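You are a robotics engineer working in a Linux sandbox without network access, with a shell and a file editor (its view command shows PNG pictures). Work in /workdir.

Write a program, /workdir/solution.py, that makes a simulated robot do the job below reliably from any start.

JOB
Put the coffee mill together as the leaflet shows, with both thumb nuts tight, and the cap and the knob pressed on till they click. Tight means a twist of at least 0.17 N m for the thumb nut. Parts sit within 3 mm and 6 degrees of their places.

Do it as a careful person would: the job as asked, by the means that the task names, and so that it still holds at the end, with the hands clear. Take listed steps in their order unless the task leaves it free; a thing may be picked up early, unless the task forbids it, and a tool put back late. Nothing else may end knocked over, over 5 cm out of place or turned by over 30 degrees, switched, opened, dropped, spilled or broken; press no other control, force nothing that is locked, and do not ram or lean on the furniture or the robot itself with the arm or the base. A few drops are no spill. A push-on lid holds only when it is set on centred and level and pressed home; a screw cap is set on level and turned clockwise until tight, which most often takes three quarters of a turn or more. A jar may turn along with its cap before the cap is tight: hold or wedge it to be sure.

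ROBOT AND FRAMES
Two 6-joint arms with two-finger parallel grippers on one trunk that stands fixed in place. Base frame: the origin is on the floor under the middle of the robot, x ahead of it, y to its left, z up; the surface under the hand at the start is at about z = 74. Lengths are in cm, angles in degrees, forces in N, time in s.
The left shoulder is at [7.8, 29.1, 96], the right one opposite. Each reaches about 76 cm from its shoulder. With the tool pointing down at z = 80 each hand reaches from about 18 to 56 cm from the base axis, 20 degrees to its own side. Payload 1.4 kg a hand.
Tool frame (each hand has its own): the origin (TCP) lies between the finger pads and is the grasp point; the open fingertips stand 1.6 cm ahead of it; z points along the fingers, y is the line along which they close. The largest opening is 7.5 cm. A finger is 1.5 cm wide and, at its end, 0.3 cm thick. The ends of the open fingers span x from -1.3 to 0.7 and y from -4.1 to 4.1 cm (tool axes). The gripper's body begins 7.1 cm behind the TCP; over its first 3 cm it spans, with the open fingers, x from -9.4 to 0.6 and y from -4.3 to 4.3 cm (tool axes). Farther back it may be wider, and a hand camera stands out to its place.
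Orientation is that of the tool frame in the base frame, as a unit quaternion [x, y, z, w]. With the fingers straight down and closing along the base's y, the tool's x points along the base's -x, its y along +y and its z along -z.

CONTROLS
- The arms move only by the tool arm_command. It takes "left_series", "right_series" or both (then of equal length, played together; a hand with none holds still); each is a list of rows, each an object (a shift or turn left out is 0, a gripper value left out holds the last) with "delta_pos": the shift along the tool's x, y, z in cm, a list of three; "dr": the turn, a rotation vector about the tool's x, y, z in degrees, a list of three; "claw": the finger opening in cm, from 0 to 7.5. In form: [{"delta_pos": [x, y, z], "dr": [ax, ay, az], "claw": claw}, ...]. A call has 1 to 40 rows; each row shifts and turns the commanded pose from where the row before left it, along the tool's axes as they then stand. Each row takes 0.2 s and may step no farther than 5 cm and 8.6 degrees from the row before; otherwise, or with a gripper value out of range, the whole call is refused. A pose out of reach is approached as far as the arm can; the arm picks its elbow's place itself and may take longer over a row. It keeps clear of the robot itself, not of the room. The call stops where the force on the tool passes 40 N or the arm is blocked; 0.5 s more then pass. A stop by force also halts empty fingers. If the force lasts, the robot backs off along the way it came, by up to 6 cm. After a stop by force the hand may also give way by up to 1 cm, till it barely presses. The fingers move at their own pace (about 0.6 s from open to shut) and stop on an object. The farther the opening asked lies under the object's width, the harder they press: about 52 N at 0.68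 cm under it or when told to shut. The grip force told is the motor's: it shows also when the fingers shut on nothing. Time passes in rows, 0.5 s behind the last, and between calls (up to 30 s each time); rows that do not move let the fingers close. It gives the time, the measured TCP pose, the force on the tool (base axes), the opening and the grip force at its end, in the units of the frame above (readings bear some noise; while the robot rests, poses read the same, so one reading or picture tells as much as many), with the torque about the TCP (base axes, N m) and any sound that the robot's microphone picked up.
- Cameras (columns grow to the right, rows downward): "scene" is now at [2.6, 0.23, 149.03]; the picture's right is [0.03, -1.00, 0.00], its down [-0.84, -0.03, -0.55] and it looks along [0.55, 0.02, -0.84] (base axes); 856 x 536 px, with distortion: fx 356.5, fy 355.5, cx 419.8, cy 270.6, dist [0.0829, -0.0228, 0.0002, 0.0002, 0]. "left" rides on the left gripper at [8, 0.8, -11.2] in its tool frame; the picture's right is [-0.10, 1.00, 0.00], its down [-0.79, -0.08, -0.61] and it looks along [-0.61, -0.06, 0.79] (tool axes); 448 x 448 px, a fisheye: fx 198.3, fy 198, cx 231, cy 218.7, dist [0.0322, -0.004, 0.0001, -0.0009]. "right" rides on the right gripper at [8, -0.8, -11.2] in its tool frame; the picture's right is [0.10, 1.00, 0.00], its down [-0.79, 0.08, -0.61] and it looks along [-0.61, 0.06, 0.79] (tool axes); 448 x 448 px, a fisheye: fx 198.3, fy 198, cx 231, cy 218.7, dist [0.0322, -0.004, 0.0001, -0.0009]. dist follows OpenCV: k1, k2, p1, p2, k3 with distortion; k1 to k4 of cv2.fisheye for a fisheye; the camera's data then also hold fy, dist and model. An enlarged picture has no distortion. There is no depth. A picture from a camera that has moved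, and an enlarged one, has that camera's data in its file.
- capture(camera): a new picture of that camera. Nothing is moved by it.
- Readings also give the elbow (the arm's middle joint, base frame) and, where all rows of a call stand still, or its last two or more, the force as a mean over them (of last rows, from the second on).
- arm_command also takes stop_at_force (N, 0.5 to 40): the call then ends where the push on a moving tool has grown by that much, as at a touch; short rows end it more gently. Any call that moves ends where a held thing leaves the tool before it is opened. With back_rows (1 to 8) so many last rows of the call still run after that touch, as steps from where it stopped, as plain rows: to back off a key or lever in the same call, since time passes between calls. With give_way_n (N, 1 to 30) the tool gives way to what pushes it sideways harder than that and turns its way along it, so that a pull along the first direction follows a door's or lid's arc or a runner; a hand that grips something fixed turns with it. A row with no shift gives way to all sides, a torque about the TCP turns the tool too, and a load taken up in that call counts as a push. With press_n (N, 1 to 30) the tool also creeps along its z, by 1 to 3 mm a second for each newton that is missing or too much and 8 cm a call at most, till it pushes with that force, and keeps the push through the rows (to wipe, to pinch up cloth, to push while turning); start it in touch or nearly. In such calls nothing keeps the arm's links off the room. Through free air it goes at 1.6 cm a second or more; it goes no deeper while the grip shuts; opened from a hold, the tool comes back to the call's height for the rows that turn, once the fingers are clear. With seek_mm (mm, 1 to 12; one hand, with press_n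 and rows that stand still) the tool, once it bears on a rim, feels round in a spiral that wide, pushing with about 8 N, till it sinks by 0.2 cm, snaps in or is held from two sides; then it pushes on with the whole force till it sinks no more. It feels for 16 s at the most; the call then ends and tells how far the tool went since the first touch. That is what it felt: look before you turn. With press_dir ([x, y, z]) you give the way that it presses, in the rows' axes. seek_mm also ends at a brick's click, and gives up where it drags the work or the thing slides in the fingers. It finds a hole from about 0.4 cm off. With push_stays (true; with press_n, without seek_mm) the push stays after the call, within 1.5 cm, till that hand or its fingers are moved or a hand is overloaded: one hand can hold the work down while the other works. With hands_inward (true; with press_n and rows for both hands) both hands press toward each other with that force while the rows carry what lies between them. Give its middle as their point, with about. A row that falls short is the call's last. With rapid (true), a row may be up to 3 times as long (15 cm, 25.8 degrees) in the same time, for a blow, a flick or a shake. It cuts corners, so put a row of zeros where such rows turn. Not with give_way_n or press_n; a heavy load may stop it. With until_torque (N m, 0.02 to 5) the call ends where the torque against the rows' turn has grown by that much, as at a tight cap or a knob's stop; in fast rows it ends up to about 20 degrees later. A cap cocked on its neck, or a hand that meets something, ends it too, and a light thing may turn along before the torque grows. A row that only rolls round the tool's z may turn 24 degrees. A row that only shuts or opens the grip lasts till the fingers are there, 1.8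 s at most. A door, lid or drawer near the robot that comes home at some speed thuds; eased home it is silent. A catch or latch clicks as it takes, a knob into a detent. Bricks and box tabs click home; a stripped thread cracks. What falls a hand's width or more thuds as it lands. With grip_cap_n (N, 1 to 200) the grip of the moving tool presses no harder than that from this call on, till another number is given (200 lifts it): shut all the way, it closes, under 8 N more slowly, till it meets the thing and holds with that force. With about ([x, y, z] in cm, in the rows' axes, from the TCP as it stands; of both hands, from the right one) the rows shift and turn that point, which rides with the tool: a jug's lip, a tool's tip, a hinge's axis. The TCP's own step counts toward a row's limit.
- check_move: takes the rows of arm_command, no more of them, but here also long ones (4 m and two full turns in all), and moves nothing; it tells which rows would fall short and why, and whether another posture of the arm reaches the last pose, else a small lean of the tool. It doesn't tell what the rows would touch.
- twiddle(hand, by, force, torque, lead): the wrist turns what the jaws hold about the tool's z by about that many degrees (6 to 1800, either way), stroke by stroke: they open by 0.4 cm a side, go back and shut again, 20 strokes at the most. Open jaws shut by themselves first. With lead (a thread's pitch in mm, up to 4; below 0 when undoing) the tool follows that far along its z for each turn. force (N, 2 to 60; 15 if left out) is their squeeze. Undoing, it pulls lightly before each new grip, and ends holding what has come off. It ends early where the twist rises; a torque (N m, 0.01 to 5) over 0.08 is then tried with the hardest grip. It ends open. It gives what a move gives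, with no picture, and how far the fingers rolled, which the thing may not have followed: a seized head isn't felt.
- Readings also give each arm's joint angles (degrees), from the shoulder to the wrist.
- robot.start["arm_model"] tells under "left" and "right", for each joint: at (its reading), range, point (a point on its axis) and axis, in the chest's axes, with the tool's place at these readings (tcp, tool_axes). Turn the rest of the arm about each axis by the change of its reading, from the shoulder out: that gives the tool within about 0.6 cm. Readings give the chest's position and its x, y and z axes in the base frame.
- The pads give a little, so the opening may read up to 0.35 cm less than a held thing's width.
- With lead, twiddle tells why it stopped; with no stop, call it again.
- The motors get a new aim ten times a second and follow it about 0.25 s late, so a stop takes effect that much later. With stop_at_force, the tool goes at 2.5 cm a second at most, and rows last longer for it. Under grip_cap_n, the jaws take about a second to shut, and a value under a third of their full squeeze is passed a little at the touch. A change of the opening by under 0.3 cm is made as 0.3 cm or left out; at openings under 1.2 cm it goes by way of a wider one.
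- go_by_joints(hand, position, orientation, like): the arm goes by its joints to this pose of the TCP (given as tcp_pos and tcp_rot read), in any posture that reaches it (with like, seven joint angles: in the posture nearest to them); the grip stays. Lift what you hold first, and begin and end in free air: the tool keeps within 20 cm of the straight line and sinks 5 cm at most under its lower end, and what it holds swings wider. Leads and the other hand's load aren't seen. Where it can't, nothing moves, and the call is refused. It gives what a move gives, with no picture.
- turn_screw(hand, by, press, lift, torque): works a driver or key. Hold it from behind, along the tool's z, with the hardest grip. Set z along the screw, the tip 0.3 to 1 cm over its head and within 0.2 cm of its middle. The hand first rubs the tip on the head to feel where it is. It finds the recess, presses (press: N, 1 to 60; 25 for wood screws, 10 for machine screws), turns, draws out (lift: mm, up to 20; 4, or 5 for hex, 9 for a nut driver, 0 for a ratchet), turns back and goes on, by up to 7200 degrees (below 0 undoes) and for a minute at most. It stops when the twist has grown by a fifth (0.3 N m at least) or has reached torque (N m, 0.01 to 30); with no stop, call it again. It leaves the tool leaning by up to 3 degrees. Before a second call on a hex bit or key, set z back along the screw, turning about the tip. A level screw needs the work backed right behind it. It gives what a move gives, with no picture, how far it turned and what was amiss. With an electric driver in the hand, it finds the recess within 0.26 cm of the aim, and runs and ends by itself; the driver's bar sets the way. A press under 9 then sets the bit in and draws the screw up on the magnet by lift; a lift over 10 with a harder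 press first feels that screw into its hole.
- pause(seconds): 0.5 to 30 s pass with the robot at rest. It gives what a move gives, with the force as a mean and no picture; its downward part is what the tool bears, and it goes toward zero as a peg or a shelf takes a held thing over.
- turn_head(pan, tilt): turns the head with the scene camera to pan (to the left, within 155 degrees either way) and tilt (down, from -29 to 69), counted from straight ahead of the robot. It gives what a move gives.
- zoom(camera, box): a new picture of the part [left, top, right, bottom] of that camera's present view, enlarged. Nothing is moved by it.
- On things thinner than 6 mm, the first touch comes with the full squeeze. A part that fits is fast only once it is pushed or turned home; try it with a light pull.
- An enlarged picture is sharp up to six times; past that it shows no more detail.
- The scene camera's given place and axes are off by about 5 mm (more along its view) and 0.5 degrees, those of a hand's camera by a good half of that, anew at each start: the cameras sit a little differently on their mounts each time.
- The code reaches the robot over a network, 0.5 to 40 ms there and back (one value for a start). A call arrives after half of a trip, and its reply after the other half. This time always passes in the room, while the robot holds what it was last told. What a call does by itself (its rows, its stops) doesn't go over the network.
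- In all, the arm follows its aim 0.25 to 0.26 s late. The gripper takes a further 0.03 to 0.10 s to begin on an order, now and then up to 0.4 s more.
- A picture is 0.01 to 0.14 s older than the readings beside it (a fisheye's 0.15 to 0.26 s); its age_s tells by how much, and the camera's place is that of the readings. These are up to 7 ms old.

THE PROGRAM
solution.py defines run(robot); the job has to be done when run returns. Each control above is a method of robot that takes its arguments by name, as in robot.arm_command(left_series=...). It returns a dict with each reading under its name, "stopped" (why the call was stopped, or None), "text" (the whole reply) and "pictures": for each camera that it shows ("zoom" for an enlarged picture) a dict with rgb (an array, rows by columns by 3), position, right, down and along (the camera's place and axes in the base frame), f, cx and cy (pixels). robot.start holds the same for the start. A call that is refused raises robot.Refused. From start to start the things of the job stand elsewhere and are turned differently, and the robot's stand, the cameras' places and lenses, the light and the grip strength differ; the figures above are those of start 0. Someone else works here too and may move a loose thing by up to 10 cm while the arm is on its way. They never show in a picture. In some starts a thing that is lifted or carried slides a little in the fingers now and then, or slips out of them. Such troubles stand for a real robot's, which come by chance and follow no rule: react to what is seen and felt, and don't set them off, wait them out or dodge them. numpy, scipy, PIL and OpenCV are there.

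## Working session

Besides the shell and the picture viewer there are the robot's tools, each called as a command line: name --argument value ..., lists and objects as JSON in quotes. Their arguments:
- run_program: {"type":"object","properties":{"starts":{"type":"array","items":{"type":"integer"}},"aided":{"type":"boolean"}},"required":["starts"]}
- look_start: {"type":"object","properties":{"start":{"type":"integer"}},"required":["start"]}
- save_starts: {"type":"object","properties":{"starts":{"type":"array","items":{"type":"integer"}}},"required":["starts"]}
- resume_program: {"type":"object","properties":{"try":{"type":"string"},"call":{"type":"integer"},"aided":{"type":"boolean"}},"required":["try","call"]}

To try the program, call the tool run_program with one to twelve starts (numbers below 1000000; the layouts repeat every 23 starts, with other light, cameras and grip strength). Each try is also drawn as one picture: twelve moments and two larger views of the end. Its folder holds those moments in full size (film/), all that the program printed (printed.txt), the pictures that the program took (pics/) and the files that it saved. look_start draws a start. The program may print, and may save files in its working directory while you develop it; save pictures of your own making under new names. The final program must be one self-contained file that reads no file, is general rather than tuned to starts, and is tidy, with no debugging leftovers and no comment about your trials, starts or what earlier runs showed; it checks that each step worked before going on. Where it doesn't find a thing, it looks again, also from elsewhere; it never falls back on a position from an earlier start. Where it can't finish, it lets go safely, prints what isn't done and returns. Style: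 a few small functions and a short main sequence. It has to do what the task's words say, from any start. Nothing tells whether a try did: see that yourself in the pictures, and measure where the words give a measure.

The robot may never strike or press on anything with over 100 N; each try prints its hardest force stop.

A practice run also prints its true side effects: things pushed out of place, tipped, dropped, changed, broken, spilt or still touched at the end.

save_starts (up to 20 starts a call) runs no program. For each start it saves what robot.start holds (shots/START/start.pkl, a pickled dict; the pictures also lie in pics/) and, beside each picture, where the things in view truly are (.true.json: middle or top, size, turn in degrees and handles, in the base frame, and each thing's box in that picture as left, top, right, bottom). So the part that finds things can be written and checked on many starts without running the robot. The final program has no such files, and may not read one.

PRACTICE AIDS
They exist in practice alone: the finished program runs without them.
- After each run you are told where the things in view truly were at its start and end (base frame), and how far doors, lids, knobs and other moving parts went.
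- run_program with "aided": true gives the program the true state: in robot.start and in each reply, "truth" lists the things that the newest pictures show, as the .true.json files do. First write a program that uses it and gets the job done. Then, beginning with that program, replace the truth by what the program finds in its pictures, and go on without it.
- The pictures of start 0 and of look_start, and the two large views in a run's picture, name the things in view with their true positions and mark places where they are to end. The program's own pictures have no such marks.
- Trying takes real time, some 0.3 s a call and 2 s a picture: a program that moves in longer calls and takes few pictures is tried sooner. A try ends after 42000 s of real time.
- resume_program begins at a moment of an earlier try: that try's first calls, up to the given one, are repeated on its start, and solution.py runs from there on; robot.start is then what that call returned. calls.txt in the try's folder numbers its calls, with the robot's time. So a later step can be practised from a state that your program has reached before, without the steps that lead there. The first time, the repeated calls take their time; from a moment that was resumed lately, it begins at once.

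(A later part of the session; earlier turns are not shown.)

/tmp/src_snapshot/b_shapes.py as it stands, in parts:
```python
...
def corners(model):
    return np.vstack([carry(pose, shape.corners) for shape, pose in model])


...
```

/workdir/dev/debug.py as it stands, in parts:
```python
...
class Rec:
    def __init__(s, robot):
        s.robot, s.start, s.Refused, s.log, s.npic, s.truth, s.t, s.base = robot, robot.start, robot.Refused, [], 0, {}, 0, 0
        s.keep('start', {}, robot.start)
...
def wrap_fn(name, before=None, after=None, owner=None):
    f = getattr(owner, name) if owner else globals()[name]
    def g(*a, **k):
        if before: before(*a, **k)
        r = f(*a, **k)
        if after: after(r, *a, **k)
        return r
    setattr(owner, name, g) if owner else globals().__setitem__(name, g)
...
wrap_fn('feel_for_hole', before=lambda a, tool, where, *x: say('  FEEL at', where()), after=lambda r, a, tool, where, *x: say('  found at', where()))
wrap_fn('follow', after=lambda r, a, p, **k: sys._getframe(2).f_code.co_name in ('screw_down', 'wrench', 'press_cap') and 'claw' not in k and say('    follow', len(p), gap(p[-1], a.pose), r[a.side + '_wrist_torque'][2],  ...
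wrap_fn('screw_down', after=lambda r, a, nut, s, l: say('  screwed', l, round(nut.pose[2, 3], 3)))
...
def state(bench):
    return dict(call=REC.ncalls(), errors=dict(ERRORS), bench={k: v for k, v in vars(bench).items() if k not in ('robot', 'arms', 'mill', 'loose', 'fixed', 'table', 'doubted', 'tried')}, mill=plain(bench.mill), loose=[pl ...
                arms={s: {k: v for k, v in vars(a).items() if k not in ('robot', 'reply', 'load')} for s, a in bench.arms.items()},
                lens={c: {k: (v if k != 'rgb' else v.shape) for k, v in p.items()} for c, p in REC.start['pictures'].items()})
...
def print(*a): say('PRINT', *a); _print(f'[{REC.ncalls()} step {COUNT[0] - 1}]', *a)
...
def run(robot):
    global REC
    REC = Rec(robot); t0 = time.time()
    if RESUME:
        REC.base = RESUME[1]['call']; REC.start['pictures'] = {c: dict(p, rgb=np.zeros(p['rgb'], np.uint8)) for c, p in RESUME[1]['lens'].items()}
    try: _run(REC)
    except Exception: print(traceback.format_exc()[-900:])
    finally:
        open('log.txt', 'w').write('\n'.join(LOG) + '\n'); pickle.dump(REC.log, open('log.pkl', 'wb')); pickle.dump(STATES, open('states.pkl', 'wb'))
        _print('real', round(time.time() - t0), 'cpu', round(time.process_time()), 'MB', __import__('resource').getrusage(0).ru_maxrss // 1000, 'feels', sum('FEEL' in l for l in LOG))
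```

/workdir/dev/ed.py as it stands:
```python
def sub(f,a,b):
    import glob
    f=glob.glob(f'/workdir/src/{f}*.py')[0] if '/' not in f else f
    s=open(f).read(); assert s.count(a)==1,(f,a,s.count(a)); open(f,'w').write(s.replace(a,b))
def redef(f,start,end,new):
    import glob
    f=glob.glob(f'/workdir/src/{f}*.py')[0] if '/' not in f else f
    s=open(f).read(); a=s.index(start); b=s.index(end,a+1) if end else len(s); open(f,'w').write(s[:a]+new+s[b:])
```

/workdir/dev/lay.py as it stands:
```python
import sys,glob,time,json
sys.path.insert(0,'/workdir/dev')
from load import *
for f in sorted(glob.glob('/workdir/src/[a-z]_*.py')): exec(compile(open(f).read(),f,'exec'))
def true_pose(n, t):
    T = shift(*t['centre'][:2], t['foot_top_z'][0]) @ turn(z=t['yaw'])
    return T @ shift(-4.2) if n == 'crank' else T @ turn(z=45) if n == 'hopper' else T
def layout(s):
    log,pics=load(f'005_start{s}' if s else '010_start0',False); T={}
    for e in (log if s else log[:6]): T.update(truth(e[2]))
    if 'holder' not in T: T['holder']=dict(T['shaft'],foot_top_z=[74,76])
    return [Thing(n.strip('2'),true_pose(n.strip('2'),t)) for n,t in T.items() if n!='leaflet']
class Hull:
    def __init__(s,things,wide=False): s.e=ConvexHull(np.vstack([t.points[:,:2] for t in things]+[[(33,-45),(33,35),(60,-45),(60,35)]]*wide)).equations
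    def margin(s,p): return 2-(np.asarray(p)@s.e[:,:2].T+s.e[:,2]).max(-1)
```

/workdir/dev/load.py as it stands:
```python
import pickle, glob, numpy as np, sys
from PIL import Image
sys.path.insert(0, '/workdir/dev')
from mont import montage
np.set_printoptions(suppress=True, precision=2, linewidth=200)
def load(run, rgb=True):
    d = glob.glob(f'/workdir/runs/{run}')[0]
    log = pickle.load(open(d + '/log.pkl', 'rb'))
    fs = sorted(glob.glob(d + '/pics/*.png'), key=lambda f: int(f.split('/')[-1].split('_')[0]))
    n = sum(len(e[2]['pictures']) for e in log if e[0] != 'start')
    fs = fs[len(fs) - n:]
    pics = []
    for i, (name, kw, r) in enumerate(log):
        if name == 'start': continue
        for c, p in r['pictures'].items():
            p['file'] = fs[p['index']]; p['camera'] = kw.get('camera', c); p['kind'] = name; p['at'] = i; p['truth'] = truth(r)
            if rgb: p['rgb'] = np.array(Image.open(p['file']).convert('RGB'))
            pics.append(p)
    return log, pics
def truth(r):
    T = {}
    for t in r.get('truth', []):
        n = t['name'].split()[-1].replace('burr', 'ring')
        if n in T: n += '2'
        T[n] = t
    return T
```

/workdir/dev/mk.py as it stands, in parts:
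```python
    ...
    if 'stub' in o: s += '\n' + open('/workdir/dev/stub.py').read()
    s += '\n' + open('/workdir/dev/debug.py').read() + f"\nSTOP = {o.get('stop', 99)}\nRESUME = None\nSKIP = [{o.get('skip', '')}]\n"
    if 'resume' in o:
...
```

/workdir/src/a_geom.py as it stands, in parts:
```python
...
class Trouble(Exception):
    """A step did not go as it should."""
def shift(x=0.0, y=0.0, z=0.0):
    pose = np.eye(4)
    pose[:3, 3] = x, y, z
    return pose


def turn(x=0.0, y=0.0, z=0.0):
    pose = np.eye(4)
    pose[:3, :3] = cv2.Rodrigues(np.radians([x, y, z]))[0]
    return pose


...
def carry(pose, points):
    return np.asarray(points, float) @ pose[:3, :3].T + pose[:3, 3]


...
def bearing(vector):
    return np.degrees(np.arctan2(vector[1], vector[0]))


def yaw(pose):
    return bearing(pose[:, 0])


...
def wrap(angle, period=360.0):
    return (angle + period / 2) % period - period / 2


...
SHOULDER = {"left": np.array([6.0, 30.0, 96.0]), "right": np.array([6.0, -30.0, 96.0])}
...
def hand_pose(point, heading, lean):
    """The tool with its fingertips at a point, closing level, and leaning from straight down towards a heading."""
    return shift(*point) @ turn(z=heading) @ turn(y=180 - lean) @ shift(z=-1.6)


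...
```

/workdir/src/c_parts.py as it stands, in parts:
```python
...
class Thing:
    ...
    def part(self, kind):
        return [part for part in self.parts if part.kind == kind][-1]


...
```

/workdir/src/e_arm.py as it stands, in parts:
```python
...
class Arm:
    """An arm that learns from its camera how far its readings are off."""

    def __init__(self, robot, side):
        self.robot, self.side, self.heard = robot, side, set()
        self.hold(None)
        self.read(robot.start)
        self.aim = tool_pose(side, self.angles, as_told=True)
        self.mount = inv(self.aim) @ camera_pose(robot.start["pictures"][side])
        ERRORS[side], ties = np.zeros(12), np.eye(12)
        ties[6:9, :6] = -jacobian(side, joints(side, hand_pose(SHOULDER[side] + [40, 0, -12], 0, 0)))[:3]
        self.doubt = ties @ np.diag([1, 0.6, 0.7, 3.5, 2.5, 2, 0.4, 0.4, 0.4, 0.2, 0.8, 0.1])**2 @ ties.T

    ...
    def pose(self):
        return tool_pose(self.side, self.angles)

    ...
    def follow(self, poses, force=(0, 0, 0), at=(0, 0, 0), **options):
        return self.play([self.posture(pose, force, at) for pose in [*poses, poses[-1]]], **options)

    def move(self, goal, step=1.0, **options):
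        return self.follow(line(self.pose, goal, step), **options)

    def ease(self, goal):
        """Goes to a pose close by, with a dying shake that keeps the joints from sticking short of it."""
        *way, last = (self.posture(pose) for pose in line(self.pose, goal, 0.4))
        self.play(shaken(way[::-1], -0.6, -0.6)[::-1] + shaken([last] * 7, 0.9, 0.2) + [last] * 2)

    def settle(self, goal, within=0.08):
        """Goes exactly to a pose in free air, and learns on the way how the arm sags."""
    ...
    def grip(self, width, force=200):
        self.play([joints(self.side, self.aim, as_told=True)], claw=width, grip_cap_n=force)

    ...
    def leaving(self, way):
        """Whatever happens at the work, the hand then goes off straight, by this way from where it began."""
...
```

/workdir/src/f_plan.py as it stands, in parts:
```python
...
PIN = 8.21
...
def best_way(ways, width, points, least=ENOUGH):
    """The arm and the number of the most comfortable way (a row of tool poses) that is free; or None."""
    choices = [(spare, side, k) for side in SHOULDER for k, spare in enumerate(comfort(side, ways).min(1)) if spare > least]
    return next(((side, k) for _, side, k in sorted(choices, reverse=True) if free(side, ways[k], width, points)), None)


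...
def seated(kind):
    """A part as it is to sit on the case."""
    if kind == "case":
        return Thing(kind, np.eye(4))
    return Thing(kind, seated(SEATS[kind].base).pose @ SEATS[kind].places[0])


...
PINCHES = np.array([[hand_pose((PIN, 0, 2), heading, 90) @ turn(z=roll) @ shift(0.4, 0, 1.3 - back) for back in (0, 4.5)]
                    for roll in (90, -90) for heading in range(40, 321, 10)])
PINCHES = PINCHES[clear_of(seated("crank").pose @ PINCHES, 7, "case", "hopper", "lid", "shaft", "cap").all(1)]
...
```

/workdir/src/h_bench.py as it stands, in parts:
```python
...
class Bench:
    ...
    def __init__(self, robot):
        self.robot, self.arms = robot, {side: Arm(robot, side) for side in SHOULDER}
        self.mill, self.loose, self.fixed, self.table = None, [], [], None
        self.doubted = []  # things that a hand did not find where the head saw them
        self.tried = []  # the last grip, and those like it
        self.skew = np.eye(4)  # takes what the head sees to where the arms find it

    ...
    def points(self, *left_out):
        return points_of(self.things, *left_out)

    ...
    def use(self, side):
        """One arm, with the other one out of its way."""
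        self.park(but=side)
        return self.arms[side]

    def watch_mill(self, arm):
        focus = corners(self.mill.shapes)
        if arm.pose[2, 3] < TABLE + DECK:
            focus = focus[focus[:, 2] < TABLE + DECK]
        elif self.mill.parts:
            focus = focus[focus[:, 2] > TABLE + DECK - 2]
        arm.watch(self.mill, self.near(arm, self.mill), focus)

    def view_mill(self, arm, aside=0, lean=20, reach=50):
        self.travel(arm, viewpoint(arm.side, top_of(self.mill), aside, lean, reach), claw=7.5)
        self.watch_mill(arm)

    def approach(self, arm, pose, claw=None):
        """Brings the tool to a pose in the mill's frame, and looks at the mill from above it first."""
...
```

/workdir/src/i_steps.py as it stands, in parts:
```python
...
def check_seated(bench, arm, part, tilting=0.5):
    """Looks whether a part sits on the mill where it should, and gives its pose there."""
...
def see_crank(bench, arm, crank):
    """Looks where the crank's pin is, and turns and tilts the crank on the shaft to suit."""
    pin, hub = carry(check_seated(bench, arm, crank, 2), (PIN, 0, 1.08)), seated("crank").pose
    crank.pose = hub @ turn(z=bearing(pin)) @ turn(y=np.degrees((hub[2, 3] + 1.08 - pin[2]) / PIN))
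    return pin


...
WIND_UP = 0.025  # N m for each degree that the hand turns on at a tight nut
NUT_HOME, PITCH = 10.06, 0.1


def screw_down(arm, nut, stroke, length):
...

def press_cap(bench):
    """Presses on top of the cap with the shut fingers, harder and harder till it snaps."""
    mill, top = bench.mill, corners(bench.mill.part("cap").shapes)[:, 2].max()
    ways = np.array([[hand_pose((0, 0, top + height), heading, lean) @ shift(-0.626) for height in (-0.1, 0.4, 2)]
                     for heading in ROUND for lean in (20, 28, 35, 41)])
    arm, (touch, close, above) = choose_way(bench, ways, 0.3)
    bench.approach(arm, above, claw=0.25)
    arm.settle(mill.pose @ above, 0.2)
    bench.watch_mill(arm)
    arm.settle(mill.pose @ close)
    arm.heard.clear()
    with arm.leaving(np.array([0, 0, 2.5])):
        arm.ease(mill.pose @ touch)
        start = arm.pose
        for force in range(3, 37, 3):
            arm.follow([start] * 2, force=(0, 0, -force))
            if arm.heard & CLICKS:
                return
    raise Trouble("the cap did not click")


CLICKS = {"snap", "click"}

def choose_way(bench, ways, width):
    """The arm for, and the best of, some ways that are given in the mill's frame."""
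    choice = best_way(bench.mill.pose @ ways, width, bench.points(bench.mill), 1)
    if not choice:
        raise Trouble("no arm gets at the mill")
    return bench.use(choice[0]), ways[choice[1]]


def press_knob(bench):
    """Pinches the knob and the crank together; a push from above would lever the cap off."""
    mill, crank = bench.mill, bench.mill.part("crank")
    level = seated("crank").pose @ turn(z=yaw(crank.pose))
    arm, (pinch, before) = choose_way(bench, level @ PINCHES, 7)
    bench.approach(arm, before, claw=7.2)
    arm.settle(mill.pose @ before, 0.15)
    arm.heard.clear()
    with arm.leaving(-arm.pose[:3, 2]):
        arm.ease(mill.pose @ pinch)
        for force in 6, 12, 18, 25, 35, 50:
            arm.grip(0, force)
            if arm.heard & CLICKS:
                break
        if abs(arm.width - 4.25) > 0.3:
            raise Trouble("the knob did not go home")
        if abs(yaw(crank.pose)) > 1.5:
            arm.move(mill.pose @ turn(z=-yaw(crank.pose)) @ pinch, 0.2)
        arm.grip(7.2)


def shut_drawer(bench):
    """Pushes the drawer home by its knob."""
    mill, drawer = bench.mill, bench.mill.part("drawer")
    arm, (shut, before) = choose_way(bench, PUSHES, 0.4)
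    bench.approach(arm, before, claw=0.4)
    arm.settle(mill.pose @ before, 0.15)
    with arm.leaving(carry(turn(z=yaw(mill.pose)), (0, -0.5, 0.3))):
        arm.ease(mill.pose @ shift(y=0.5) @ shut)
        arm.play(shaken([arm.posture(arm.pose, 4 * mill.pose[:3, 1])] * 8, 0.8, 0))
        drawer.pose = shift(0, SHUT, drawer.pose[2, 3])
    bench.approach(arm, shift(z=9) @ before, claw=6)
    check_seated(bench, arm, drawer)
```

run_program --starts '[69,70,72,75,77,79]' --aided true

```text
start 69: the program ran to its end; ended at 174 s after 62 calls; force stops 0; side effects: none; picture: runs/038_start69/film.png
truly, at the start (base frame, cm): coffee mill case middle [55.6, 2.8, 79.7], turned -83.0 degrees; burr shaft middle [58.6, -10.3, 81.7], turned -109.0 degrees; ring burr middle [43.5, -20.0, 75.4], turned -13.0 degrees; bean hopper middle [51.5, 20.0, 76.3], turned 2.0 degrees; hopper lid middle [42.6, 33.9, 74.8], turned -73.0 degrees; steel spacer middle [38.2, -31.6, 74.5], turned -56.0 degrees; mill crank middle [47.5, -32.6, 75.0], turned -61.0 degrees; grounds drawer middle [37.8, 13.1, 76.2], turned 178.0 degrees; thumb nut middle [62.9, 32.6, 74.7], turned 46.0 degrees; thumb nut middle [38.9, 24.4, 74.7], turned -173.0 degrees; shaft cap middle [51.3, -23.8, 74.9], turned -151.0 degrees; crank knob middle [50.6, -17.6, 75.7], turned -29.0 degrees; shaft holder middle [58.6, -10.3, 75.0], turned -109.0 degrees
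truly, at the end (base frame, cm): coffee mill case middle [39.5, 1.6, 79.7], turned 17.0 degrees; burr shaft middle [58.6, -10.3, 81.7], turned -109.0 degrees; ring burr middle [43.5, -20.0, 75.4], turned -13.0 degrees; bean hopper middle [51.5, 20.0, 76.3], turned 2.0 degrees; hopper lid middle [42.6, 33.9, 74.8], turned -73.0 degrees; steel spacer middle [38.2, -31.6, 74.5], turned -56.0 degrees; mill crank middle [47.5, -32.6, 75.0], turned -61.0 degrees; grounds drawer middle [44.1, -44.7, 76.2], turned -29.0 degrees; thumb nut middle [62.9, 32.6, 74.7], turned 46.0 degrees; thumb nut middle [38.9, 24.4, 74.7], turned -173.0 degrees; shaft cap middle [51.3, -23.8, 74.9], turned -151.0 degrees; crank knob middle [50.6, -17.6, 75.7], turned -29.0 degrees; shaft holder middle [58.6, -10.3, 75.0], turned -109.0 degrees; leaflet middle [83.6, 1.1, 87.3], turned -71.0 degrees
[62 step 1] Traceback (most recent call last):
  File "solution.py", line 1982, in run
    try: _run(REC)
         ~~~~^^^^^
  File "solution.py", line 1870, in run
    if not attempt(bench, *step):
           ~~~~~~~^^^^^^^^^^^^^^
  File "solution.py", line 1975, in attempt
    return _attempt(bench, *step)
  File "solution.py", line 1858, in attempt
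    step(bench, *details)
    ~~~~^^^^^^^^^^^^^^^^^
  File "solution.py", line 1586, in set_case
    slide_case(bench, bench.use(side), grip, way)
    ~~~~~~~~~~^^^^^^^^^^^^^^^^^^^^^^^^^^^^^^^^^^^
  File "solution.py", line 1562, in slide_case
    arm.follow([arm.pose, *way @ grip.pose], *lift)
    ~~~~~~~~~~^^^^^^^^^^^^^^^^^^^^^^^^^^^^^^^^^^^^^
  File "solution.py", line 1920, in g
    if after: after(r, *a, **k)
              ~~~~~^^^^^^^^^^^^
TypeError: <lambda>() takes 3 positional arguments but 5 were given

real 240 cpu 56 MB 305 feels 0

start 70: the program ran to its end; ended at 265 s after 89 calls; force stops 0; side effects: none; picture: runs/038_start70/film.png
truly, at the start (base frame, cm): coffee mill case middle [62.2, 0.0, 79.7], turned -180.0 degrees; burr shaft middle [47.1, -14.2, 81.7], turned -56.0 degrees; ring burr middle [48.6, -4.2, 75.4], turned -94.0 degrees; bean hopper middle [52.0, 23.3, 76.3], turned 87.0 degrees; hopper lid middle [51.2, 47.9, 74.8], turned -26.0 degrees; steel spacer middle [45.4, 8.3, 74.5], turned -171.0 degrees; mill crank middle [51.3, -28.3, 75.0], turned 103.0 degrees; grounds drawer middle [37.8, 18.6, 76.2], turned -158.0 degrees; thumb nut middle [64.5, 14.0, 74.7], turned 90.0 degrees; thumb nut middle [41.0, 0.3, 74.7], turned 132.0 degrees; shaft cap middle [36.1, -14.8, 74.9], turned 149.0 degrees; crank knob middle [40.4, -38.2, 75.7], turned -86.0 degrees; shaft holder middle [47.1, -14.2, 75.0], turned -56.0 degrees
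truly, at the end (base frame, cm): coffee mill case middle [49.4, 1.3, 79.7], turned -143.0 degrees; burr shaft middle [47.1, -14.2, 81.7], turned -56.0 degrees; ring burr middle [58.7, -21.1, 75.4], turned -94.0 degrees; bean hopper middle [52.0, 23.3, 76.3], turned 87.0 degrees; hopper lid middle [51.2, 47.9, 74.8], turned -26.0 degrees; steel spacer middle [38.0, 32.8, 74.5], turned -22.0 degrees; mill crank middle [51.3, -28.3, 75.0], turned 103.0 degrees; grounds drawer middle [37.8, 18.6, 76.2], turned -158.0 degrees; thumb nut middle [64.5, 14.0, 74.7], turned 90.0 degrees; thumb nut middle [38.1, -6.2, 74.7], turned 104.0 degrees; shaft cap middle [36.1, -14.8, 74.9], turned 149.0 degrees; crank knob middle [40.4, -38.2, 75.7], turned -86.0 degrees; shaft holder middle [47.1, -14.2, 75.0], turned -56.0 degrees; leaflet middle [84.0, 4.5, 87.3], turned -83.0 degrees
[89 step 1] Traceback (most recent call last):
  File "solution.py", line 1982, in run
    try: _run(REC)
         ~~~~^^^^^
  File "solution.py", line 1870, in run
    if not attempt(bench, *step):
           ~~~~~~~^^^^^^^^^^^^^^
  File "solution.py", line 1975, in attempt
    return _attempt(bench, *step)
  File "solution.py", line 1858, in attempt
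    step(bench, *details)
    ~~~~^^^^^^^^^^^^^^^^^
  File "solution.py", line 1586, in set_case
    slide_case(bench, bench.use(side), grip, way)
    ~~~~~~~~~~^^^^^^^^^^^^^^^^^^^^^^^^^^^^^^^^^^^
  File "solution.py", line 1562, in slide_case
    arm.follow([arm.pose, *way @ grip.pose], *lift)
    ~~~~~~~~~~^^^^^^^^^^^^^^^^^^^^^^^^^^^^^^^^^^^^^
  File "solution.py", line 1920, in g
    if after: after(r, *a, **k)
              ~~~~~^^^^^^^^^^^^
TypeError: <lambda>() takes 3 positional arguments but 5 were given

real 318 cpu 86 MB 304 feels 0

start 72: the program ran to its end; ended at 183 s after 59 calls; force stops 0; side effects: none; picture: runs/038_start72/film.png
truly, at the start (base frame, cm): coffee mill case middle [42.3, 4.9, 79.7], turned 115.0 degrees; burr shaft middle [45.6, -12.8, 81.7], turned -108.0 degrees; ring burr middle [53.6, 17.9, 75.4], turned 12.0 degrees; bean hopper middle [72.7, 7.8, 76.3], turned 53.0 degrees; hopper lid middle [77.1, 35.6, 74.8], turned 168.0 degrees; steel spacer middle [37.1, -18.0, 74.5], turned -26.0 degrees; mill crank middle [27.9, -13.9, 75.0], turned 8.0 degrees; grounds drawer middle [62.0, 24.3, 76.2], turned -136.0 degrees; thumb nut middle [59.3, 5.3, 74.7], turned 105.0 degrees; thumb nut middle [46.3, 20.8, 74.7], turned 25.0 degrees; shaft cap middle [52.1, 25.6, 74.9], turned 26.0 degrees; crank knob middle [29.5, -1.9, 75.7], turned -161.0 degrees; shaft holder middle [45.6, -12.8, 75.0], turned -108.0 degrees
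truly, at the end (base frame, cm): coffee mill case middle [49.2, 3.8, 79.7], turned -142.0 degrees; burr shaft middle [45.6, -12.8, 81.7], turned -108.0 degrees; ring burr middle [53.6, 17.9, 75.4], turned 12.0 degrees; hopper lid middle [77.1, 35.6, 74.8], turned 168.0 degrees; steel spacer middle [37.1, -18.0, 74.5], turned -26.0 degrees; mill crank middle [27.9, -13.9, 75.0], turned 8.0 degrees; grounds drawer middle [62.0, 24.3, 76.2], turned -136.0 degrees; thumb nut middle [38.6, -8.5, 74.7], turned 46.0 degrees; thumb nut middle [46.3, 20.8, 74.7], turned 25.0 degrees; shaft cap middle [52.1, 25.6, 74.9], turned 26.0 degrees; crank knob middle [29.5, -1.9, 75.7], turned -161.0 degrees; shaft holder middle [45.6, -12.8, 75.0], turned -108.0 degrees; leaflet middle [78.5, -20.6, 87.3], turned -130.0 degrees
[59 step 1] Traceback (most recent call last):
  File "solution.py", line 1982, in run
    try: _run(REC)
         ~~~~^^^^^
  File "solution.py", line 1870, in run
    if not attempt(bench, *step):
           ~~~~~~~^^^^^^^^^^^^^^
  File "solution.py", line 1975, in attempt
    return _attempt(bench, *step)
  File "solution.py", line 1858, in attempt
    step(bench, *details)
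    ~~~~^^^^^^^^^^^^^^^^^
  File "solution.py", line 1586, in set_case
    slide_case(bench, bench.use(side), grip, way)
    ~~~~~~~~~~^^^^^^^^^^^^^^^^^^^^^^^^^^^^^^^^^^^
  File "solution.py", line 1562, in slide_case
    arm.follow([arm.pose, *way @ grip.pose], *lift)
    ~~~~~~~~~~^^^^^^^^^^^^^^^^^^^^^^^^^^^^^^^^^^^^^
  File "solution.py", line 1920, in g
    if after: after(r, *a, **k)
              ~~~~~^^^^^^^^^^^^
TypeError: <lambda>() takes 3 positional arguments but 5 were given

real 249 cpu 67 MB 305 feels 0

start 75: the program ran to its end; ended at 175 s after 59 calls; force stops 0; side effects: none; picture: runs/038_start75/film.png
truly, at the start (base frame, cm): coffee mill case middle [58.2, -2.3, 79.7], turned 17.0 degrees; burr shaft middle [51.0, -19.5, 81.7], turned -64.0 degrees; ring burr middle [42.3, -34.8, 75.4], turned 162.0 degrees; bean hopper middle [58.5, 19.5, 76.3], turned -135.0 degrees; hopper lid middle [40.3, 12.6, 74.8], turned -78.0 degrees; steel spacer middle [41.8, -21.0, 74.5], turned 144.0 degrees; mill crank middle [54.5, -42.9, 75.0], turned -110.0 degrees; grounds drawer middle [37.9, 29.0, 76.2], turned 124.0 degrees; thumb nut middle [46.5, -9.4, 74.7], turned -57.0 degrees; thumb nut middle [39.2, 5.5, 74.7], turned 166.0 degrees; shaft cap middle [48.5, -30.4, 74.9], turned 74.0 degrees; crank knob middle [69.5, -33.4, 75.7], turned -163.0 degrees; shaft holder middle [51.0, -19.5, 75.0], turned -64.0 degrees
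truly, at the end (base frame, cm): coffee mill case middle [40.4, -8.5, 79.7], turned 9.0 degrees; burr shaft middle [51.0, -19.5, 81.7], turned -64.0 degrees; ring burr middle [42.3, -34.8, 75.4], turned 162.0 degrees; bean hopper middle [58.5, 19.5, 76.3], turned -135.0 degrees; hopper lid middle [40.3, 12.6, 74.8], turned -78.0 degrees; steel spacer middle [41.8, -21.0, 74.5], turned 144.0 degrees; mill crank middle [54.5, -42.9, 75.0], turned -110.0 degrees; grounds drawer middle [37.9, 29.0, 76.2], turned 124.0 degrees; thumb nut middle [56.3, -30.0, 74.7], turned 4.0 degrees; thumb nut middle [39.2, 5.5, 74.7], turned 166.0 degrees; shaft cap middle [48.5, -30.4, 74.9], turned 74.0 degrees; crank knob middle [69.5, -33.4, 75.7], turned -163.0 degrees; shaft holder middle [51.0, -19.5, 75.0], turned -64.0 degrees; leaflet middle [81.0, -8.7, 87.3], turned -90.0 degrees
[59 step 1] Traceback (most recent call last):
  File "solution.py", line 1982, in run
    try: _run(REC)
         ~~~~^^^^^
  File "solution.py", line 1870, in run
    if not attempt(bench, *step):
           ~~~~~~~^^^^^^^^^^^^^^
  File "solution.py", line 1975, in attempt
    return _attempt(bench, *step)
  File "solution.py", line 1858, in attempt
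    step(bench, *details)
    ~~~~^^^^^^^^^^^^^^^^^
  File "solution.py", line 1586, in set_case
    slide_case(bench, bench.use(side), grip, way)
    ~~~~~~~~~~^^^^^^^^^^^^^^^^^^^^^^^^^^^^^^^^^^^
  File "solution.py", line 1562, in slide_case
    arm.follow([arm.pose, *way @ grip.pose], *lift)
    ~~~~~~~~~~^^^^^^^^^^^^^^^^^^^^^^^^^^^^^^^^^^^^^
  File "solution.py", line 1920, in g
    if after: after(r, *a, **k)
              ~~~~~^^^^^^^^^^^^
TypeError: <lambda>() takes 3 positional arguments but 5 were given

real 257 cpu 67 MB 305 feels 0

start 77: the program ran to its end; ended at 118 s after 42 calls; force stops 0; side effects: none; picture: runs/038_start77/film.png
truly, at the start (base frame, cm): coffee mill case middle [54.9, -3.6, 79.7], turned -110.0 degrees; burr shaft middle [63.8, -19.1, 81.7], turned -102.0 degrees; ring burr middle [36.4, 5.2, 75.4], turned -82.0 degrees; bean hopper middle [54.0, 17.6, 76.3], turned 134.0 degrees; hopper lid middle [54.1, 42.9, 74.8], turned 122.0 degrees; steel spacer middle [37.6, -2.1, 74.5], turned 161.0 degrees; mill crank middle [48.0, -17.4, 75.0], turned -169.0 degrees; grounds drawer middle [38.9, 41.6, 76.2], turned -11.0 degrees; thumb nut middle [37.2, 14.4, 74.7], turned 33.0 degrees; thumb nut middle [35.8, 22.3, 74.7], turned 159.0 degrees; shaft cap middle [36.1, -27.2, 74.9], turned -101.0 degrees; crank knob middle [49.8, -34.9, 75.7], turned 116.0 degrees; shaft holder middle [63.8, -19.1, 75.0], turned -102.0 degrees
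truly, at the end (base frame, cm): coffee mill case middle [51.2, -2.1, 79.7], turned -130.0 degrees; burr shaft middle [63.8, -19.1, 81.7], turned -102.0 degrees; ring burr middle [36.4, 5.2, 75.4], turned -82.0 degrees; bean hopper middle [54.0, 17.6, 76.3], turned 134.0 degrees; hopper lid middle [54.1, 42.9, 74.8], turned 122.0 degrees; steel spacer middle [37.6, -2.1, 74.5], turned 161.0 degrees; mill crank middle [48.0, -17.4, 75.0], turned -169.0 degrees; grounds drawer middle [38.9, 41.6, 76.2], turned -11.0 degrees; thumb nut middle [37.2, 14.4, 74.7], turned 33.0 degrees; thumb nut middle [35.8, 22.3, 74.7], turned 159.0 degrees; shaft cap middle [36.1, -27.2, 74.9], turned -101.0 degrees; crank knob middle [49.8, -34.9, 75.7], turned 116.0 degrees; shaft holder middle [63.8, -19.1, 75.0], turned -102.0 degrees; leaflet middle [78.5, 11.1, 87.3], turned -98.0 degrees
[42 step 1] Traceback (most recent call last):
  File "solution.py", line 1982, in run
    try: _run(REC)
         ~~~~^^^^^
  File "solution.py", line 1870, in run
    if not attempt(bench, *step):
           ~~~~~~~^^^^^^^^^^^^^^
  File "solution.py", line 1975, in attempt
    return _attempt(bench, *step)
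  File "solution.py", line 1858, in attempt
    step(bench, *details)
    ~~~~^^^^^^^^^^^^^^^^^
  File "solution.py", line 1586, in set_case
    slide_case(bench, bench.use(side), grip, way)
    ~~~~~~~~~~^^^^^^^^^^^^^^^^^^^^^^^^^^^^^^^^^^^
  File "solution.py", line 1562, in slide_case
    arm.follow([arm.pose, *way @ grip.pose], *lift)
    ~~~~~~~~~~^^^^^^^^^^^^^^^^^^^^^^^^^^^^^^^^^^^^^
  File "solution.py", line 1920, in g
    if after: after(r, *a, **k)
              ~~~~~^^^^^^^^^^^^
TypeError: <lambda>() takes 3 positional arguments but 5 were given

real 199 cpu 54 MB 304 feels 0

start 79: the program ran to its end; ended at 160 s after 58 calls; force stops 0; side effects: none; picture: runs/038_start79/film.png
truly, at the start (base frame, cm): coffee mill case middle [57.3, -24.3, 79.7], turned -113.0 degrees; burr shaft middle [47.3, -6.6, 81.7], turned -59.0 degrees; ring burr middle [63.6, 6.2, 75.4], turned -99.0 degrees; bean hopper middle [52.9, 30.5, 76.3], turned -5.0 degrees; hopper lid middle [55.3, 47.2, 74.8], turned 21.0 degrees; steel spacer middle [37.4, -30.4, 74.5], turned 155.0 degrees; mill crank middle [32.6, -22.2, 75.0], turned 82.0 degrees; grounds drawer middle [35.4, 19.7, 76.2], turned -65.0 degrees; thumb nut middle [37.2, 34.7, 74.7], turned 37.0 degrees; thumb nut middle [41.4, 40.7, 74.7], turned 115.0 degrees; shaft cap middle [52.9, 10.9, 74.9], turned 101.0 degrees; crank knob middle [32.8, 4.0, 75.7], turned 59.0 degrees; shaft holder middle [47.3, -6.6, 75.0], turned -59.0 degrees
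truly, at the end (base frame, cm): coffee mill case middle [35.3, -16.0, 79.7], turned -24.0 degrees; burr shaft middle [47.3, -6.6, 81.7], turned -59.0 degrees; ring burr middle [63.6, 6.2, 75.4], turned -99.0 degrees; bean hopper middle [52.9, 30.5, 76.3], turned -5.0 degrees; hopper lid middle [55.3, 47.2, 74.8], turned 21.0 degrees; steel spacer middle [37.4, -30.4, 74.5], turned 155.0 degrees; mill crank middle [38.6, -40.9, 75.0], turned -30.0 degrees; grounds drawer middle [35.4, 19.7, 76.2], turned -65.0 degrees; thumb nut middle [37.2, 34.7, 74.7], turned 37.0 degrees; thumb nut middle [41.4, 40.7, 74.7], turned 115.0 degrees; shaft cap middle [52.9, 10.9, 74.9], turned 101.0 degrees; crank knob middle [32.8, 4.0, 75.7], turned 59.0 degrees; shaft holder middle [47.3, -6.6, 75.0], turned -59.0 degrees
[58 step 1] Traceback (most recent call last):
  File "solution.py", line 1982, in run
    try: _run(REC)
         ~~~~^^^^^
  File "solution.py", line 1870, in run
    if not attempt(bench, *step):
           ~~~~~~~^^^^^^^^^^^^^^
  File "solution.py", line 1975, in attempt
    return _attempt(bench, *step)
  File "solution.py", line 1858, in attempt
    step(bench, *details)
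    ~~~~^^^^^^^^^^^^^^^^^
  File "solution.py", line 1586, in set_case
    slide_case(bench, bench.use(side), grip, way)
    ~~~~~~~~~~^^^^^^^^^^^^^^^^^^^^^^^^^^^^^^^^^^^
  File "solution.py", line 1562, in slide_case
    arm.follow([arm.pose, *way @ grip.pose], *lift)
    ~~~~~~~~~~^^^^^^^^^^^^^^^^^^^^^^^^^^^^^^^^^^^^^
  File "solution.py", line 1920, in g
    if after: after(r, *a, **k)
              ~~~~~^^^^^^^^^^^^
TypeError: <lambda>() takes 3 positional arguments but 5 were given

real 238 cpu 55 MB 305 feels 0
```

```bash
cd /workdir && python - <<'E'
import sys; sys.path.insert(0,'dev')
from ed import *
sub('/workdir/dev/debug.py',"wrap_fn('follow', after=lambda r, a, p, **k:","wrap_fn('follow', after=lambda r, a, p, *x, **k:")
sub('/workdir/dev/debug.py',"traceback.format_exc()[-900:]","traceback.format_exc()[-500:]")
E
python dev/calls.py 037_start47 228 300 hopper case | grep -v "^2[45][0-9] . 18\|^26[01] . 18" | sed "s/('case', \[49.8, 2.0, 79.7\], -143.0, 0)//" | cut -c1-170
```

```text
228 l 40 [52.3, 4.1, 97.8] [5, -2, 0] 1.73 
229 l 6 [50.3, 3.8, 97.9] [2, 0, -1] 1.73 
230 watch case 0.84 [50.1, 2.1, 74.2] -143 [-0.5, -0.5, 0.2, -0.1, -0.3, 0.1] ('hopper', [50.1, 3.0, 96.1], 38.0, 3) 
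231 l 12 [49.7, 3.3, 96.8] [-1, -1, -2] 1.73 
232 l 11 [49.9, 2.9, 97.7] [1, 0, -3] 1.73 
233 see_load hopper 0.84 [50.3, 2.3, 93.8] 83 [0.0, 0.0, 0.0, -0.0, -0.1, 0.5] ('hopper', [49.7, 2.0, 96.0], 37.0, 0) 
234 watch case 0.84 [50.5, 2.5, 74.1] -143 [0.1, 0.1, 0.0, 0.2, -0.2, 0.0] ('hopper', [49.7, 2.0, 96.0], 37.0, 0) 
235 l 10 [50.0, 2.8, 97.3] [1, 0, -1] 1.73 
236 l 9 [49.9, 2.9, 96.9] [0, 0, -2] 1.73 
237 l 9 [50.0, 2.8, 97.0] [0, 0, -2] 1.73 
238 l 14 [50.0, 2.8, 95.1] [3, -2, 0] 1.73 
239 l 13 [50.0, 2.8, 93.3] [0, 0, -2] 1.73 
240 l 13 [50.0, 2.8, 91.4] [0, 0, -1] 1.73 
241 l 13 [50.1, 2.8, 89.6] [0, 0, -1] 1.73 
242 l 13 [50.1, 2.6, 89.4] [-2, 3, 3] 1.73 
246 l 12 [50.1, 2.5, 88.7] [-1, 1, 0] 1.7 
262 l 18 [50.2, 2.6, 88.7] [0, 0, 0] 1.7 
263 l 14 [50.1, 2.6, 98.2] [-7, 2, -5] 1.7 
264 l 40 [40.2, 46.4, 84.2] [2, 1, -2] 1.7 
265 l 30 [10.8, 49.4, 100.7] [1, 0, -2] 1.7 
273 SURVEY ('case', [50.0, 2.3, 74.0], -143, 0)
274 l 40 [46.0, 34.0, 83.2] [-1, 0, -1] 1.7 
275 l 31 [49.8, 2.9, 99.7] [-2, 1, -3] 1.7 
276 watch case 0.79 [50.4, 2.3, 74.1] -143 [0.4, 0.0, 0.0, -0.0, -0.1, 0.6] ('hopper', [49.6, 2.1, 97.3], 40.0, 5) 
277 l 13 [49.9, 2.8, 98.0] [5, -1, 0] 1.7 
278 see_load hopper 0.85 [50.1, 2.5, 93.4] 85 [-0.1, 0.3, -0.6, 5.4, 1.3, 3.4] ('hopper', [49.7, 2.0, 95.6], 40.0, 5) 
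279 watch case 0.8 [50.3, 2.4, 74.1] -143 [0.0, 0.0, 0.1, -0.1, -0.1, 0.1] ('hopper', [49.7, 2.0, 95.6], 40.0, 5) 
280 l 16 [50.0, 3.0, 97.5] [0, 0, -1] 1.7 
281 l 14 [50.0, 3.0, 95.5] [0, 0, -1] 1.7 
282 l 14 [50.0, 2.9, 93.6] [2, 0, -1] 1.7 
283 l 13 [50.0, 3.0, 91.5] [0, 1, -1] 1.7 
284 l 14 [50.1, 2.9, 89.6] [0, 0, -2] 1.7 
285 l 12 [50.1, 3.0, 88.2] [0, 0, -2] 1.7 
286 l 9 [50.2, 3.1, 88.2] [-1, -1, -2] 1.7 
287 l 3 [50.3, 3.1, 88.3] [0, -1, 0] 2.7 
288 l 15 [50.3, 3.3, 98.6] [-4, 2, -3] 2.7 
289 check_seated hopper 0.8 [50.4, 2.6, 83.7] 82 [0.2, 0.3, -0.0, -0.1, 0.2, -0.3] ('hopper', [49.9, 2.1, 86.0], 37.0, 0) 
290 l 26 [64.1, 13.9, 80.1] [-1, 1, 0] 3.9 
291 watch nut 0.78 [64.7, 14.7, 74.1] 0 [-0.2, 0.2, 0.1, 0.2, 1.0, 0.1] ('hopper', [49.9, 2.1, 86.0], 37.0, 0) 
292 l 17 [64.0, 14.3, 76.7] [0, 0, 1] 3.9 
293 watch nut 0.8 [64.6, 14.6, 74.0] 0 [-0.1, -0.1, 0.0, -0.0, 0.8, 0.1] ('hopper', [49.9, 2.1, 86.0], 37.0, 0) 
294 l 12 [63.9, 14.2, 75.4] [-1, 2, 0] 3.9 
295 l 2 [63.9, 14.2, 75.4] [-1, 0, 0] 2.27 
296 l 6 [63.4, 14.4, 78.3] [0, -1, -1] 2.27 
297 see_load nut 0.86 [64.2, 14.9, 76.9] 0 [-0.0, 0.1, -0.0, -0.4, 0.6, 0.0] ('hopper', [49.9, 2.1, 86.0], 37.0, 0) 
298 l 27 [50.1, 9.8, 94.6] [0, 0, -1] 2.27 
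299 watch case 0.76 [50.2, 2.3, 74.0] -143 [-0.1, -0.0, -0.0, -0.6, 0.8, -0.4] ('hopper', [49.9, 2.1, 86.0], 37.0, 0) 
300 l 10 [50.4, 9.6, 89.5] [-1, 0, 0] 2.27 
```

```bash
cd /workdir && cat > tmp/t5.py <<'E'
import sys; sys.path.insert(0,'/workdir/dev')
from lay import *
for d in sorted(glob.glob('/workdir/runs/'+sys.argv[1]+'/log.pkl')):
    try: log=[e for e in pickle.load(open(d,'rb')) if e[0] not in('start',)]
    except Exception: continue
    for i,(name,kw,r) in enumerate(log):
        if name=='arm_command' and 'left the tool' in r.get('text',''):
            s='left' if 'left_series' in kw else 'right'
            k=[e[1]['thing'][0] for e in log[:i] if e[0]=='note' and e[1]['what']=='see' and 'thing' in e[1] and e[1]['thing'][0]!='case']
            after=[truth(e[2]) for e in log[i:] if e[0] in('zoom','capture')][:1]
            print(d.split('/')[-2],k[-1:], [(t['centre'],t['tilt']) for a in after for n,t in a.items() if k and n.strip('2')==k[-1]])
E
python tmp/t5.py '0[23]*'
```

```text
026_start2 ['nut'] [([49.1, 8.2, 84.8], 0), ([33.9, 33.5, 74.7], 0)]
026_start2 ['nut'] [([49.6, 6.6, 84.8], 0), ([33.9, 33.5, 74.7], 0)]
026_start2 ['nut'] [([49.8, 5.8, 84.8], 0), ([33.9, 33.5, 74.7], 0)]
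026_start2 ['nut'] [([49.8, 5.8, 84.8], 0), ([33.9, 33.5, 74.7], 0)]
026_start2 ['nut'] [([49.8, 5.8, 84.8], 0), ([33.9, 33.5, 74.7], 0)]
026_start2 ['nut'] [([49.8, 5.8, 84.8], 0), ([33.9, 33.5, 74.7], 0)]
026_start2 ['nut'] []
027_start2 ['spacer'] [([74.2, -15.2, 74.8], 90)]
029_start7 ['ring'] [([46.3, -11.7, 75.4], 0)]
036_start29 ['nut'] [([56.1, -30.0, 74.7], 0), ([36.7, 7.0, 75.1], 90)]
036_start29 ['lid'] [([44.7, 6.8, 74.8], 0)]
037_start47 ['shaft'] [([45.5, -14.9, 81.7], 0)]
037_start54 ['nut'] [([37.2, 14.4, 74.7], 0), ([35.2, 22.2, 74.7], 0)]
037_start57 ['drawer'] [([29.5, 40.9, 76.2], 0)]
```

```bash
cd /workdir && cat > tmp/t6.py <<'E'
import sys; sys.path.insert(0,'/workdir/dev')
from lay import *
for d in sorted(glob.glob('/workdir/runs/'+sys.argv[1]+'/log.pkl')):
    out=[]; prev=None; n=0
    for name,kw,r in pickle.load(open(d,'rb')):
        if name not in('note','start'): n+=1
        if name=='zoom':
            T=truth(r)
            if 'crank' in T and 'case' in T and 91.2<T['crank']['centre'][2]<91.6:
                y=round(wrap(T['crank']['yaw']-T['case']['yaw']))
                if y!=prev: out.append(f'{y}'); prev=y
        if name=='note' and kw['what']=='see' and kw['who']=='check_seated' and kw['thing'][0]=='crank': out.append('seen%.1f'%bearing(carry(inv(kw['things'][0][1])@kw['fit'],(PIN,0,1))))
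        if name=='arm_command' and 'heard' in r['text'] and prev is not None: out.append(r['text'].partition('heard:')[2].split()[0])
    print(d.split('/')[-2],*out)
E
python tmp/t6.py '03[67]*'
```

```text
036_start25 -1 seen-1.3 snap seen-0.9 0 snap 1 2
036_start27 -1 seen-1.2 snap seen-1.7 snap 0
036_start28 1 seen0.3 snap seen0.0 0 snap 1
036_start29 0 seen0.2 snap seen-0.1 snap
036_start35
036_start9 1 seen0.8 snap seen-0.2 seen-0.3 seen-0.3 seen-0.3 seen-0.2 seen-0.1 seen1.3 snap
037_start35 0 seen0.2 snap seen0.2 snap -1
037_start46 0 seen0.3 snap 1 seen0.0 snap
037_start47 0 seen-0.2 snap -1 seen0.0 0 snap
037_start48 -1 seen-1.1 snap seen-0.8 snap -2
037_start49 0 seen0.6 snap seen0.5 snap
037_start50 -1 seen-0.2 snap seen-0.8 -2 snap -3
037_start54 1 seen0.9 snap 2 seen1.0 snap
037_start56 0 seen0.5 snap -1 seen-0.2 snap 0
037_start57 1 seen-0.2 snap 0 seen0.1 snap 1
```

```bash
cd /workdir && python - <<'E'
import sys; sys.path.insert(0,'dev')
from ed import *
sub('e_',"self.robot, self.side, self.heard = robot, side, set()","self.robot, self.side, self.heard = robot, side, heard")
sub('e_',"def __init__(self, robot, side):","def __init__(self, robot, side, heard):")
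sub('h_',"        self.robot, self.arms = robot, {side: Arm(robot, side) for side in SHOULDER}\n","        self.robot, self.heard = robot, set()\n        self.arms = {side: Arm(robot, side, self.heard) for side in SHOULDER}\n")
redef('i_',"def press_cap(","def shut_drawer(",'''def choose_way(bench, ways, width):
    """The arm for, and the best of, some ways that are given in the mill's frame."""
    choice = best_way(bench.mill.pose @ ways, width, bench.points(bench.mill), 1)
    if not choice:
        raise Trouble("no arm gets at the mill")
    return bench.use(choice[0]), ways[choice[1]]


def press_cap(bench):
    """Presses on top of the cap with the shut fingers, harder and harder till it clicks."""
    mill, top = bench.mill, corners(bench.mill.part("cap").shapes)[:, 2].max()
    ways = np.array([[hand_pose((0, 0, top + height), heading, lean) @ shift(-0.626) for height in (-0.1, 0.4, 2)]
                     for heading in ROUND for lean in (20, 28, 35, 41)])
    arm, (touch, close, above) = choose_way(bench, ways, 0.3)
    bench.approach(arm, above, claw=0.25)
    arm.settle(mill.pose @ above, 0.2)
    bench.watch_mill(arm)
    arm.settle(mill.pose @ close)
    bench.heard.clear()
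    with arm.leaving(np.array([0, 0, 2.5])):
        arm.ease(mill.pose @ touch)
        start = arm.pose
        for force in range(3, 37, 3):
            arm.follow([start] * 2, force=(0, 0, -force))
            if bench.heard & CLICKS:
                return
    raise Trouble("the cap did not click")


def pinch_knob(bench):
    """Pinches the knob onto the crank, as a push from above would lever the cap off, and turns the crank straight."""
    mill, off = bench.mill, yaw(bench.mill.part("crank").pose)
    arm, (pinch, before) = choose_way(bench, seated("crank").pose @ turn(z=off) @ PINCHES, 7)
    bench.approach(arm, before, claw=7.2)
    arm.settle(mill.pose @ before, 0.15)
    bench.heard -= CLICKS
    with arm.leaving(-arm.pose[:3, 2]):
        arm.ease(mill.pose @ pinch)
        for force in 6, 12, 18, 25, 35, 50:
            arm.grip(0, force)
            if bench.heard & CLICKS:
                break
        if abs(arm.width - 4.25) > 0.3:
            raise Trouble("the knob did not go home")
        if abs(off) > 1.2:
            arm.move(mill.pose @ turn(z=-off - 0.7 * np.sign(off)) @ pinch, 0.2)
        arm.grip(7.2)
    return arm


def press_knob(bench):
    """Presses the knob on, and looks whether it and the cap sit and the crank points as in the leaflet."""
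    crank, cap, knob = map(bench.mill.part, ("crank", "cap", "knob"))
    for within in 1.8, 2.5, 4:
        arm = pinch_knob(bench)
        bench.view_mill(arm)
        knob.pose = shift(*see_crank(bench, arm, crank) - [0, 0, 0.2])
        check_seated(bench, arm, knob)
        check_seated(bench, arm, cap)
        if "pop" in bench.heard:
            press_cap(bench)
        elif abs(yaw(crank.pose)) < within:
            return
    raise Trouble("the crank does not point as in the leaflet")


''')
sub('i_',"NUT_HOME, PITCH = 10.06, 0.1\n",'NUT_HOME, PITCH = 10.06, 0.1\nCLICKS = {"snap", "click"}\n')
sub('/workdir/dev/debug.py',"'doubted', 'tried')","'doubted', 'tried', 'heard')")
sub('/workdir/dev/debug.py',"('robot', 'reply', 'load')","('robot', 'heard', 'load')")
E
cat tmp/drops.py
```

```text
def _run(robot):
    global BENCH
    BENCH = b = Bench(robot); survey(b); learn_arms(b); rng = np.random.default_rng(int(abs(robot.start['left_tcp_pos'][0]) * 100)); t0 = time.time(); n = Counter()
    for rnd in range(5):
        for kind in 'nut', 'cap', 'knob', 'spacer', 'nut', 'ring', 'lid', 'crank', 'hopper', 'drawer', 'shaft':
            if time.time() - t0 > 3000: return
            try:
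                things = [t for t in b.loose if t.kind == kind]; rng.shuffle(things)
                plans = [(t, plan_carry(t, [[t.pose]], b.points(t)) or plan_carry(t, [[t.pose]], b.points(t), 1)) for t in things]; plans = [p for p in plans if p[1]]
                if not plans or n[kind] > 1: say('DROP no plan', kind, len(things)); continue
                thing, (side, grip, _) = plans[0]; arm = b.use(side); was = lying(thing); pick_up(b, arm, thing, grip)
                goal = shift(*(top_of(b.mill) + [0, 0, 10] - place(arm.pose))) @ arm.pose; goal = nudged(goal, np.r_[0, 0, 0, 0, 0, outward(side, place(goal)) - outward(side, place(arm.pose))]); goal = tool_pose(side, joints(side, goal).clip(LOWEST + 5, HIGHEST - 5)); own = corners(arm.load.model)
                path = route(side, arm.angles, joints(side, goal), fingers(arm.width) + posed(box(*zip(own.min(0), own.max(0))), arm.load.pose), b.points(), True)
                far = [k for k, q in enumerate(path) if norm((place(tool_pose(side, q)) - place(b.mill.pose))[:2]) > 10]
                k = int(rng.integers(2, max(3, max(far + [3])))); P = tool_pose(side, path[k]) @ arm.load.pose
                arm.hold(None); k0 = max(k - 30, 0); k0 and arm.play(path[:k0]); cmd = robot.arm_command
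                def slip(**kw): kw[side + '_series'][k - k0]['claw'] = min(arm.width + 1.2, 7.5); return cmd(**kw)
                robot.arm_command = slip; arm.play(path[k0:k + 4]); del robot.arm_command; robot.pause(seconds=2)
                survey(b)
                tr = [t for t in robot.capture(camera='scene')['truth'] if t['name'].split()[-1].replace('burr', 'ring') == kind]
                say('DROP', kind, 'lying' * int(was), 'from', place(P).round(), '->', [(t['centre'], t.get('tilt'), t['yaw']) for t in tr], 'found', [(place(t.pose).round(1).tolist(), round(tilt(t.pose))) for t in b.loose if t.kind == kind])
            except Trouble as e:
                say('DROP trouble', kind, e); n[kind] += 1
                with contextlib.suppress(Trouble): put_back(b)
                with contextlib.suppress(Trouble): survey(b)
```

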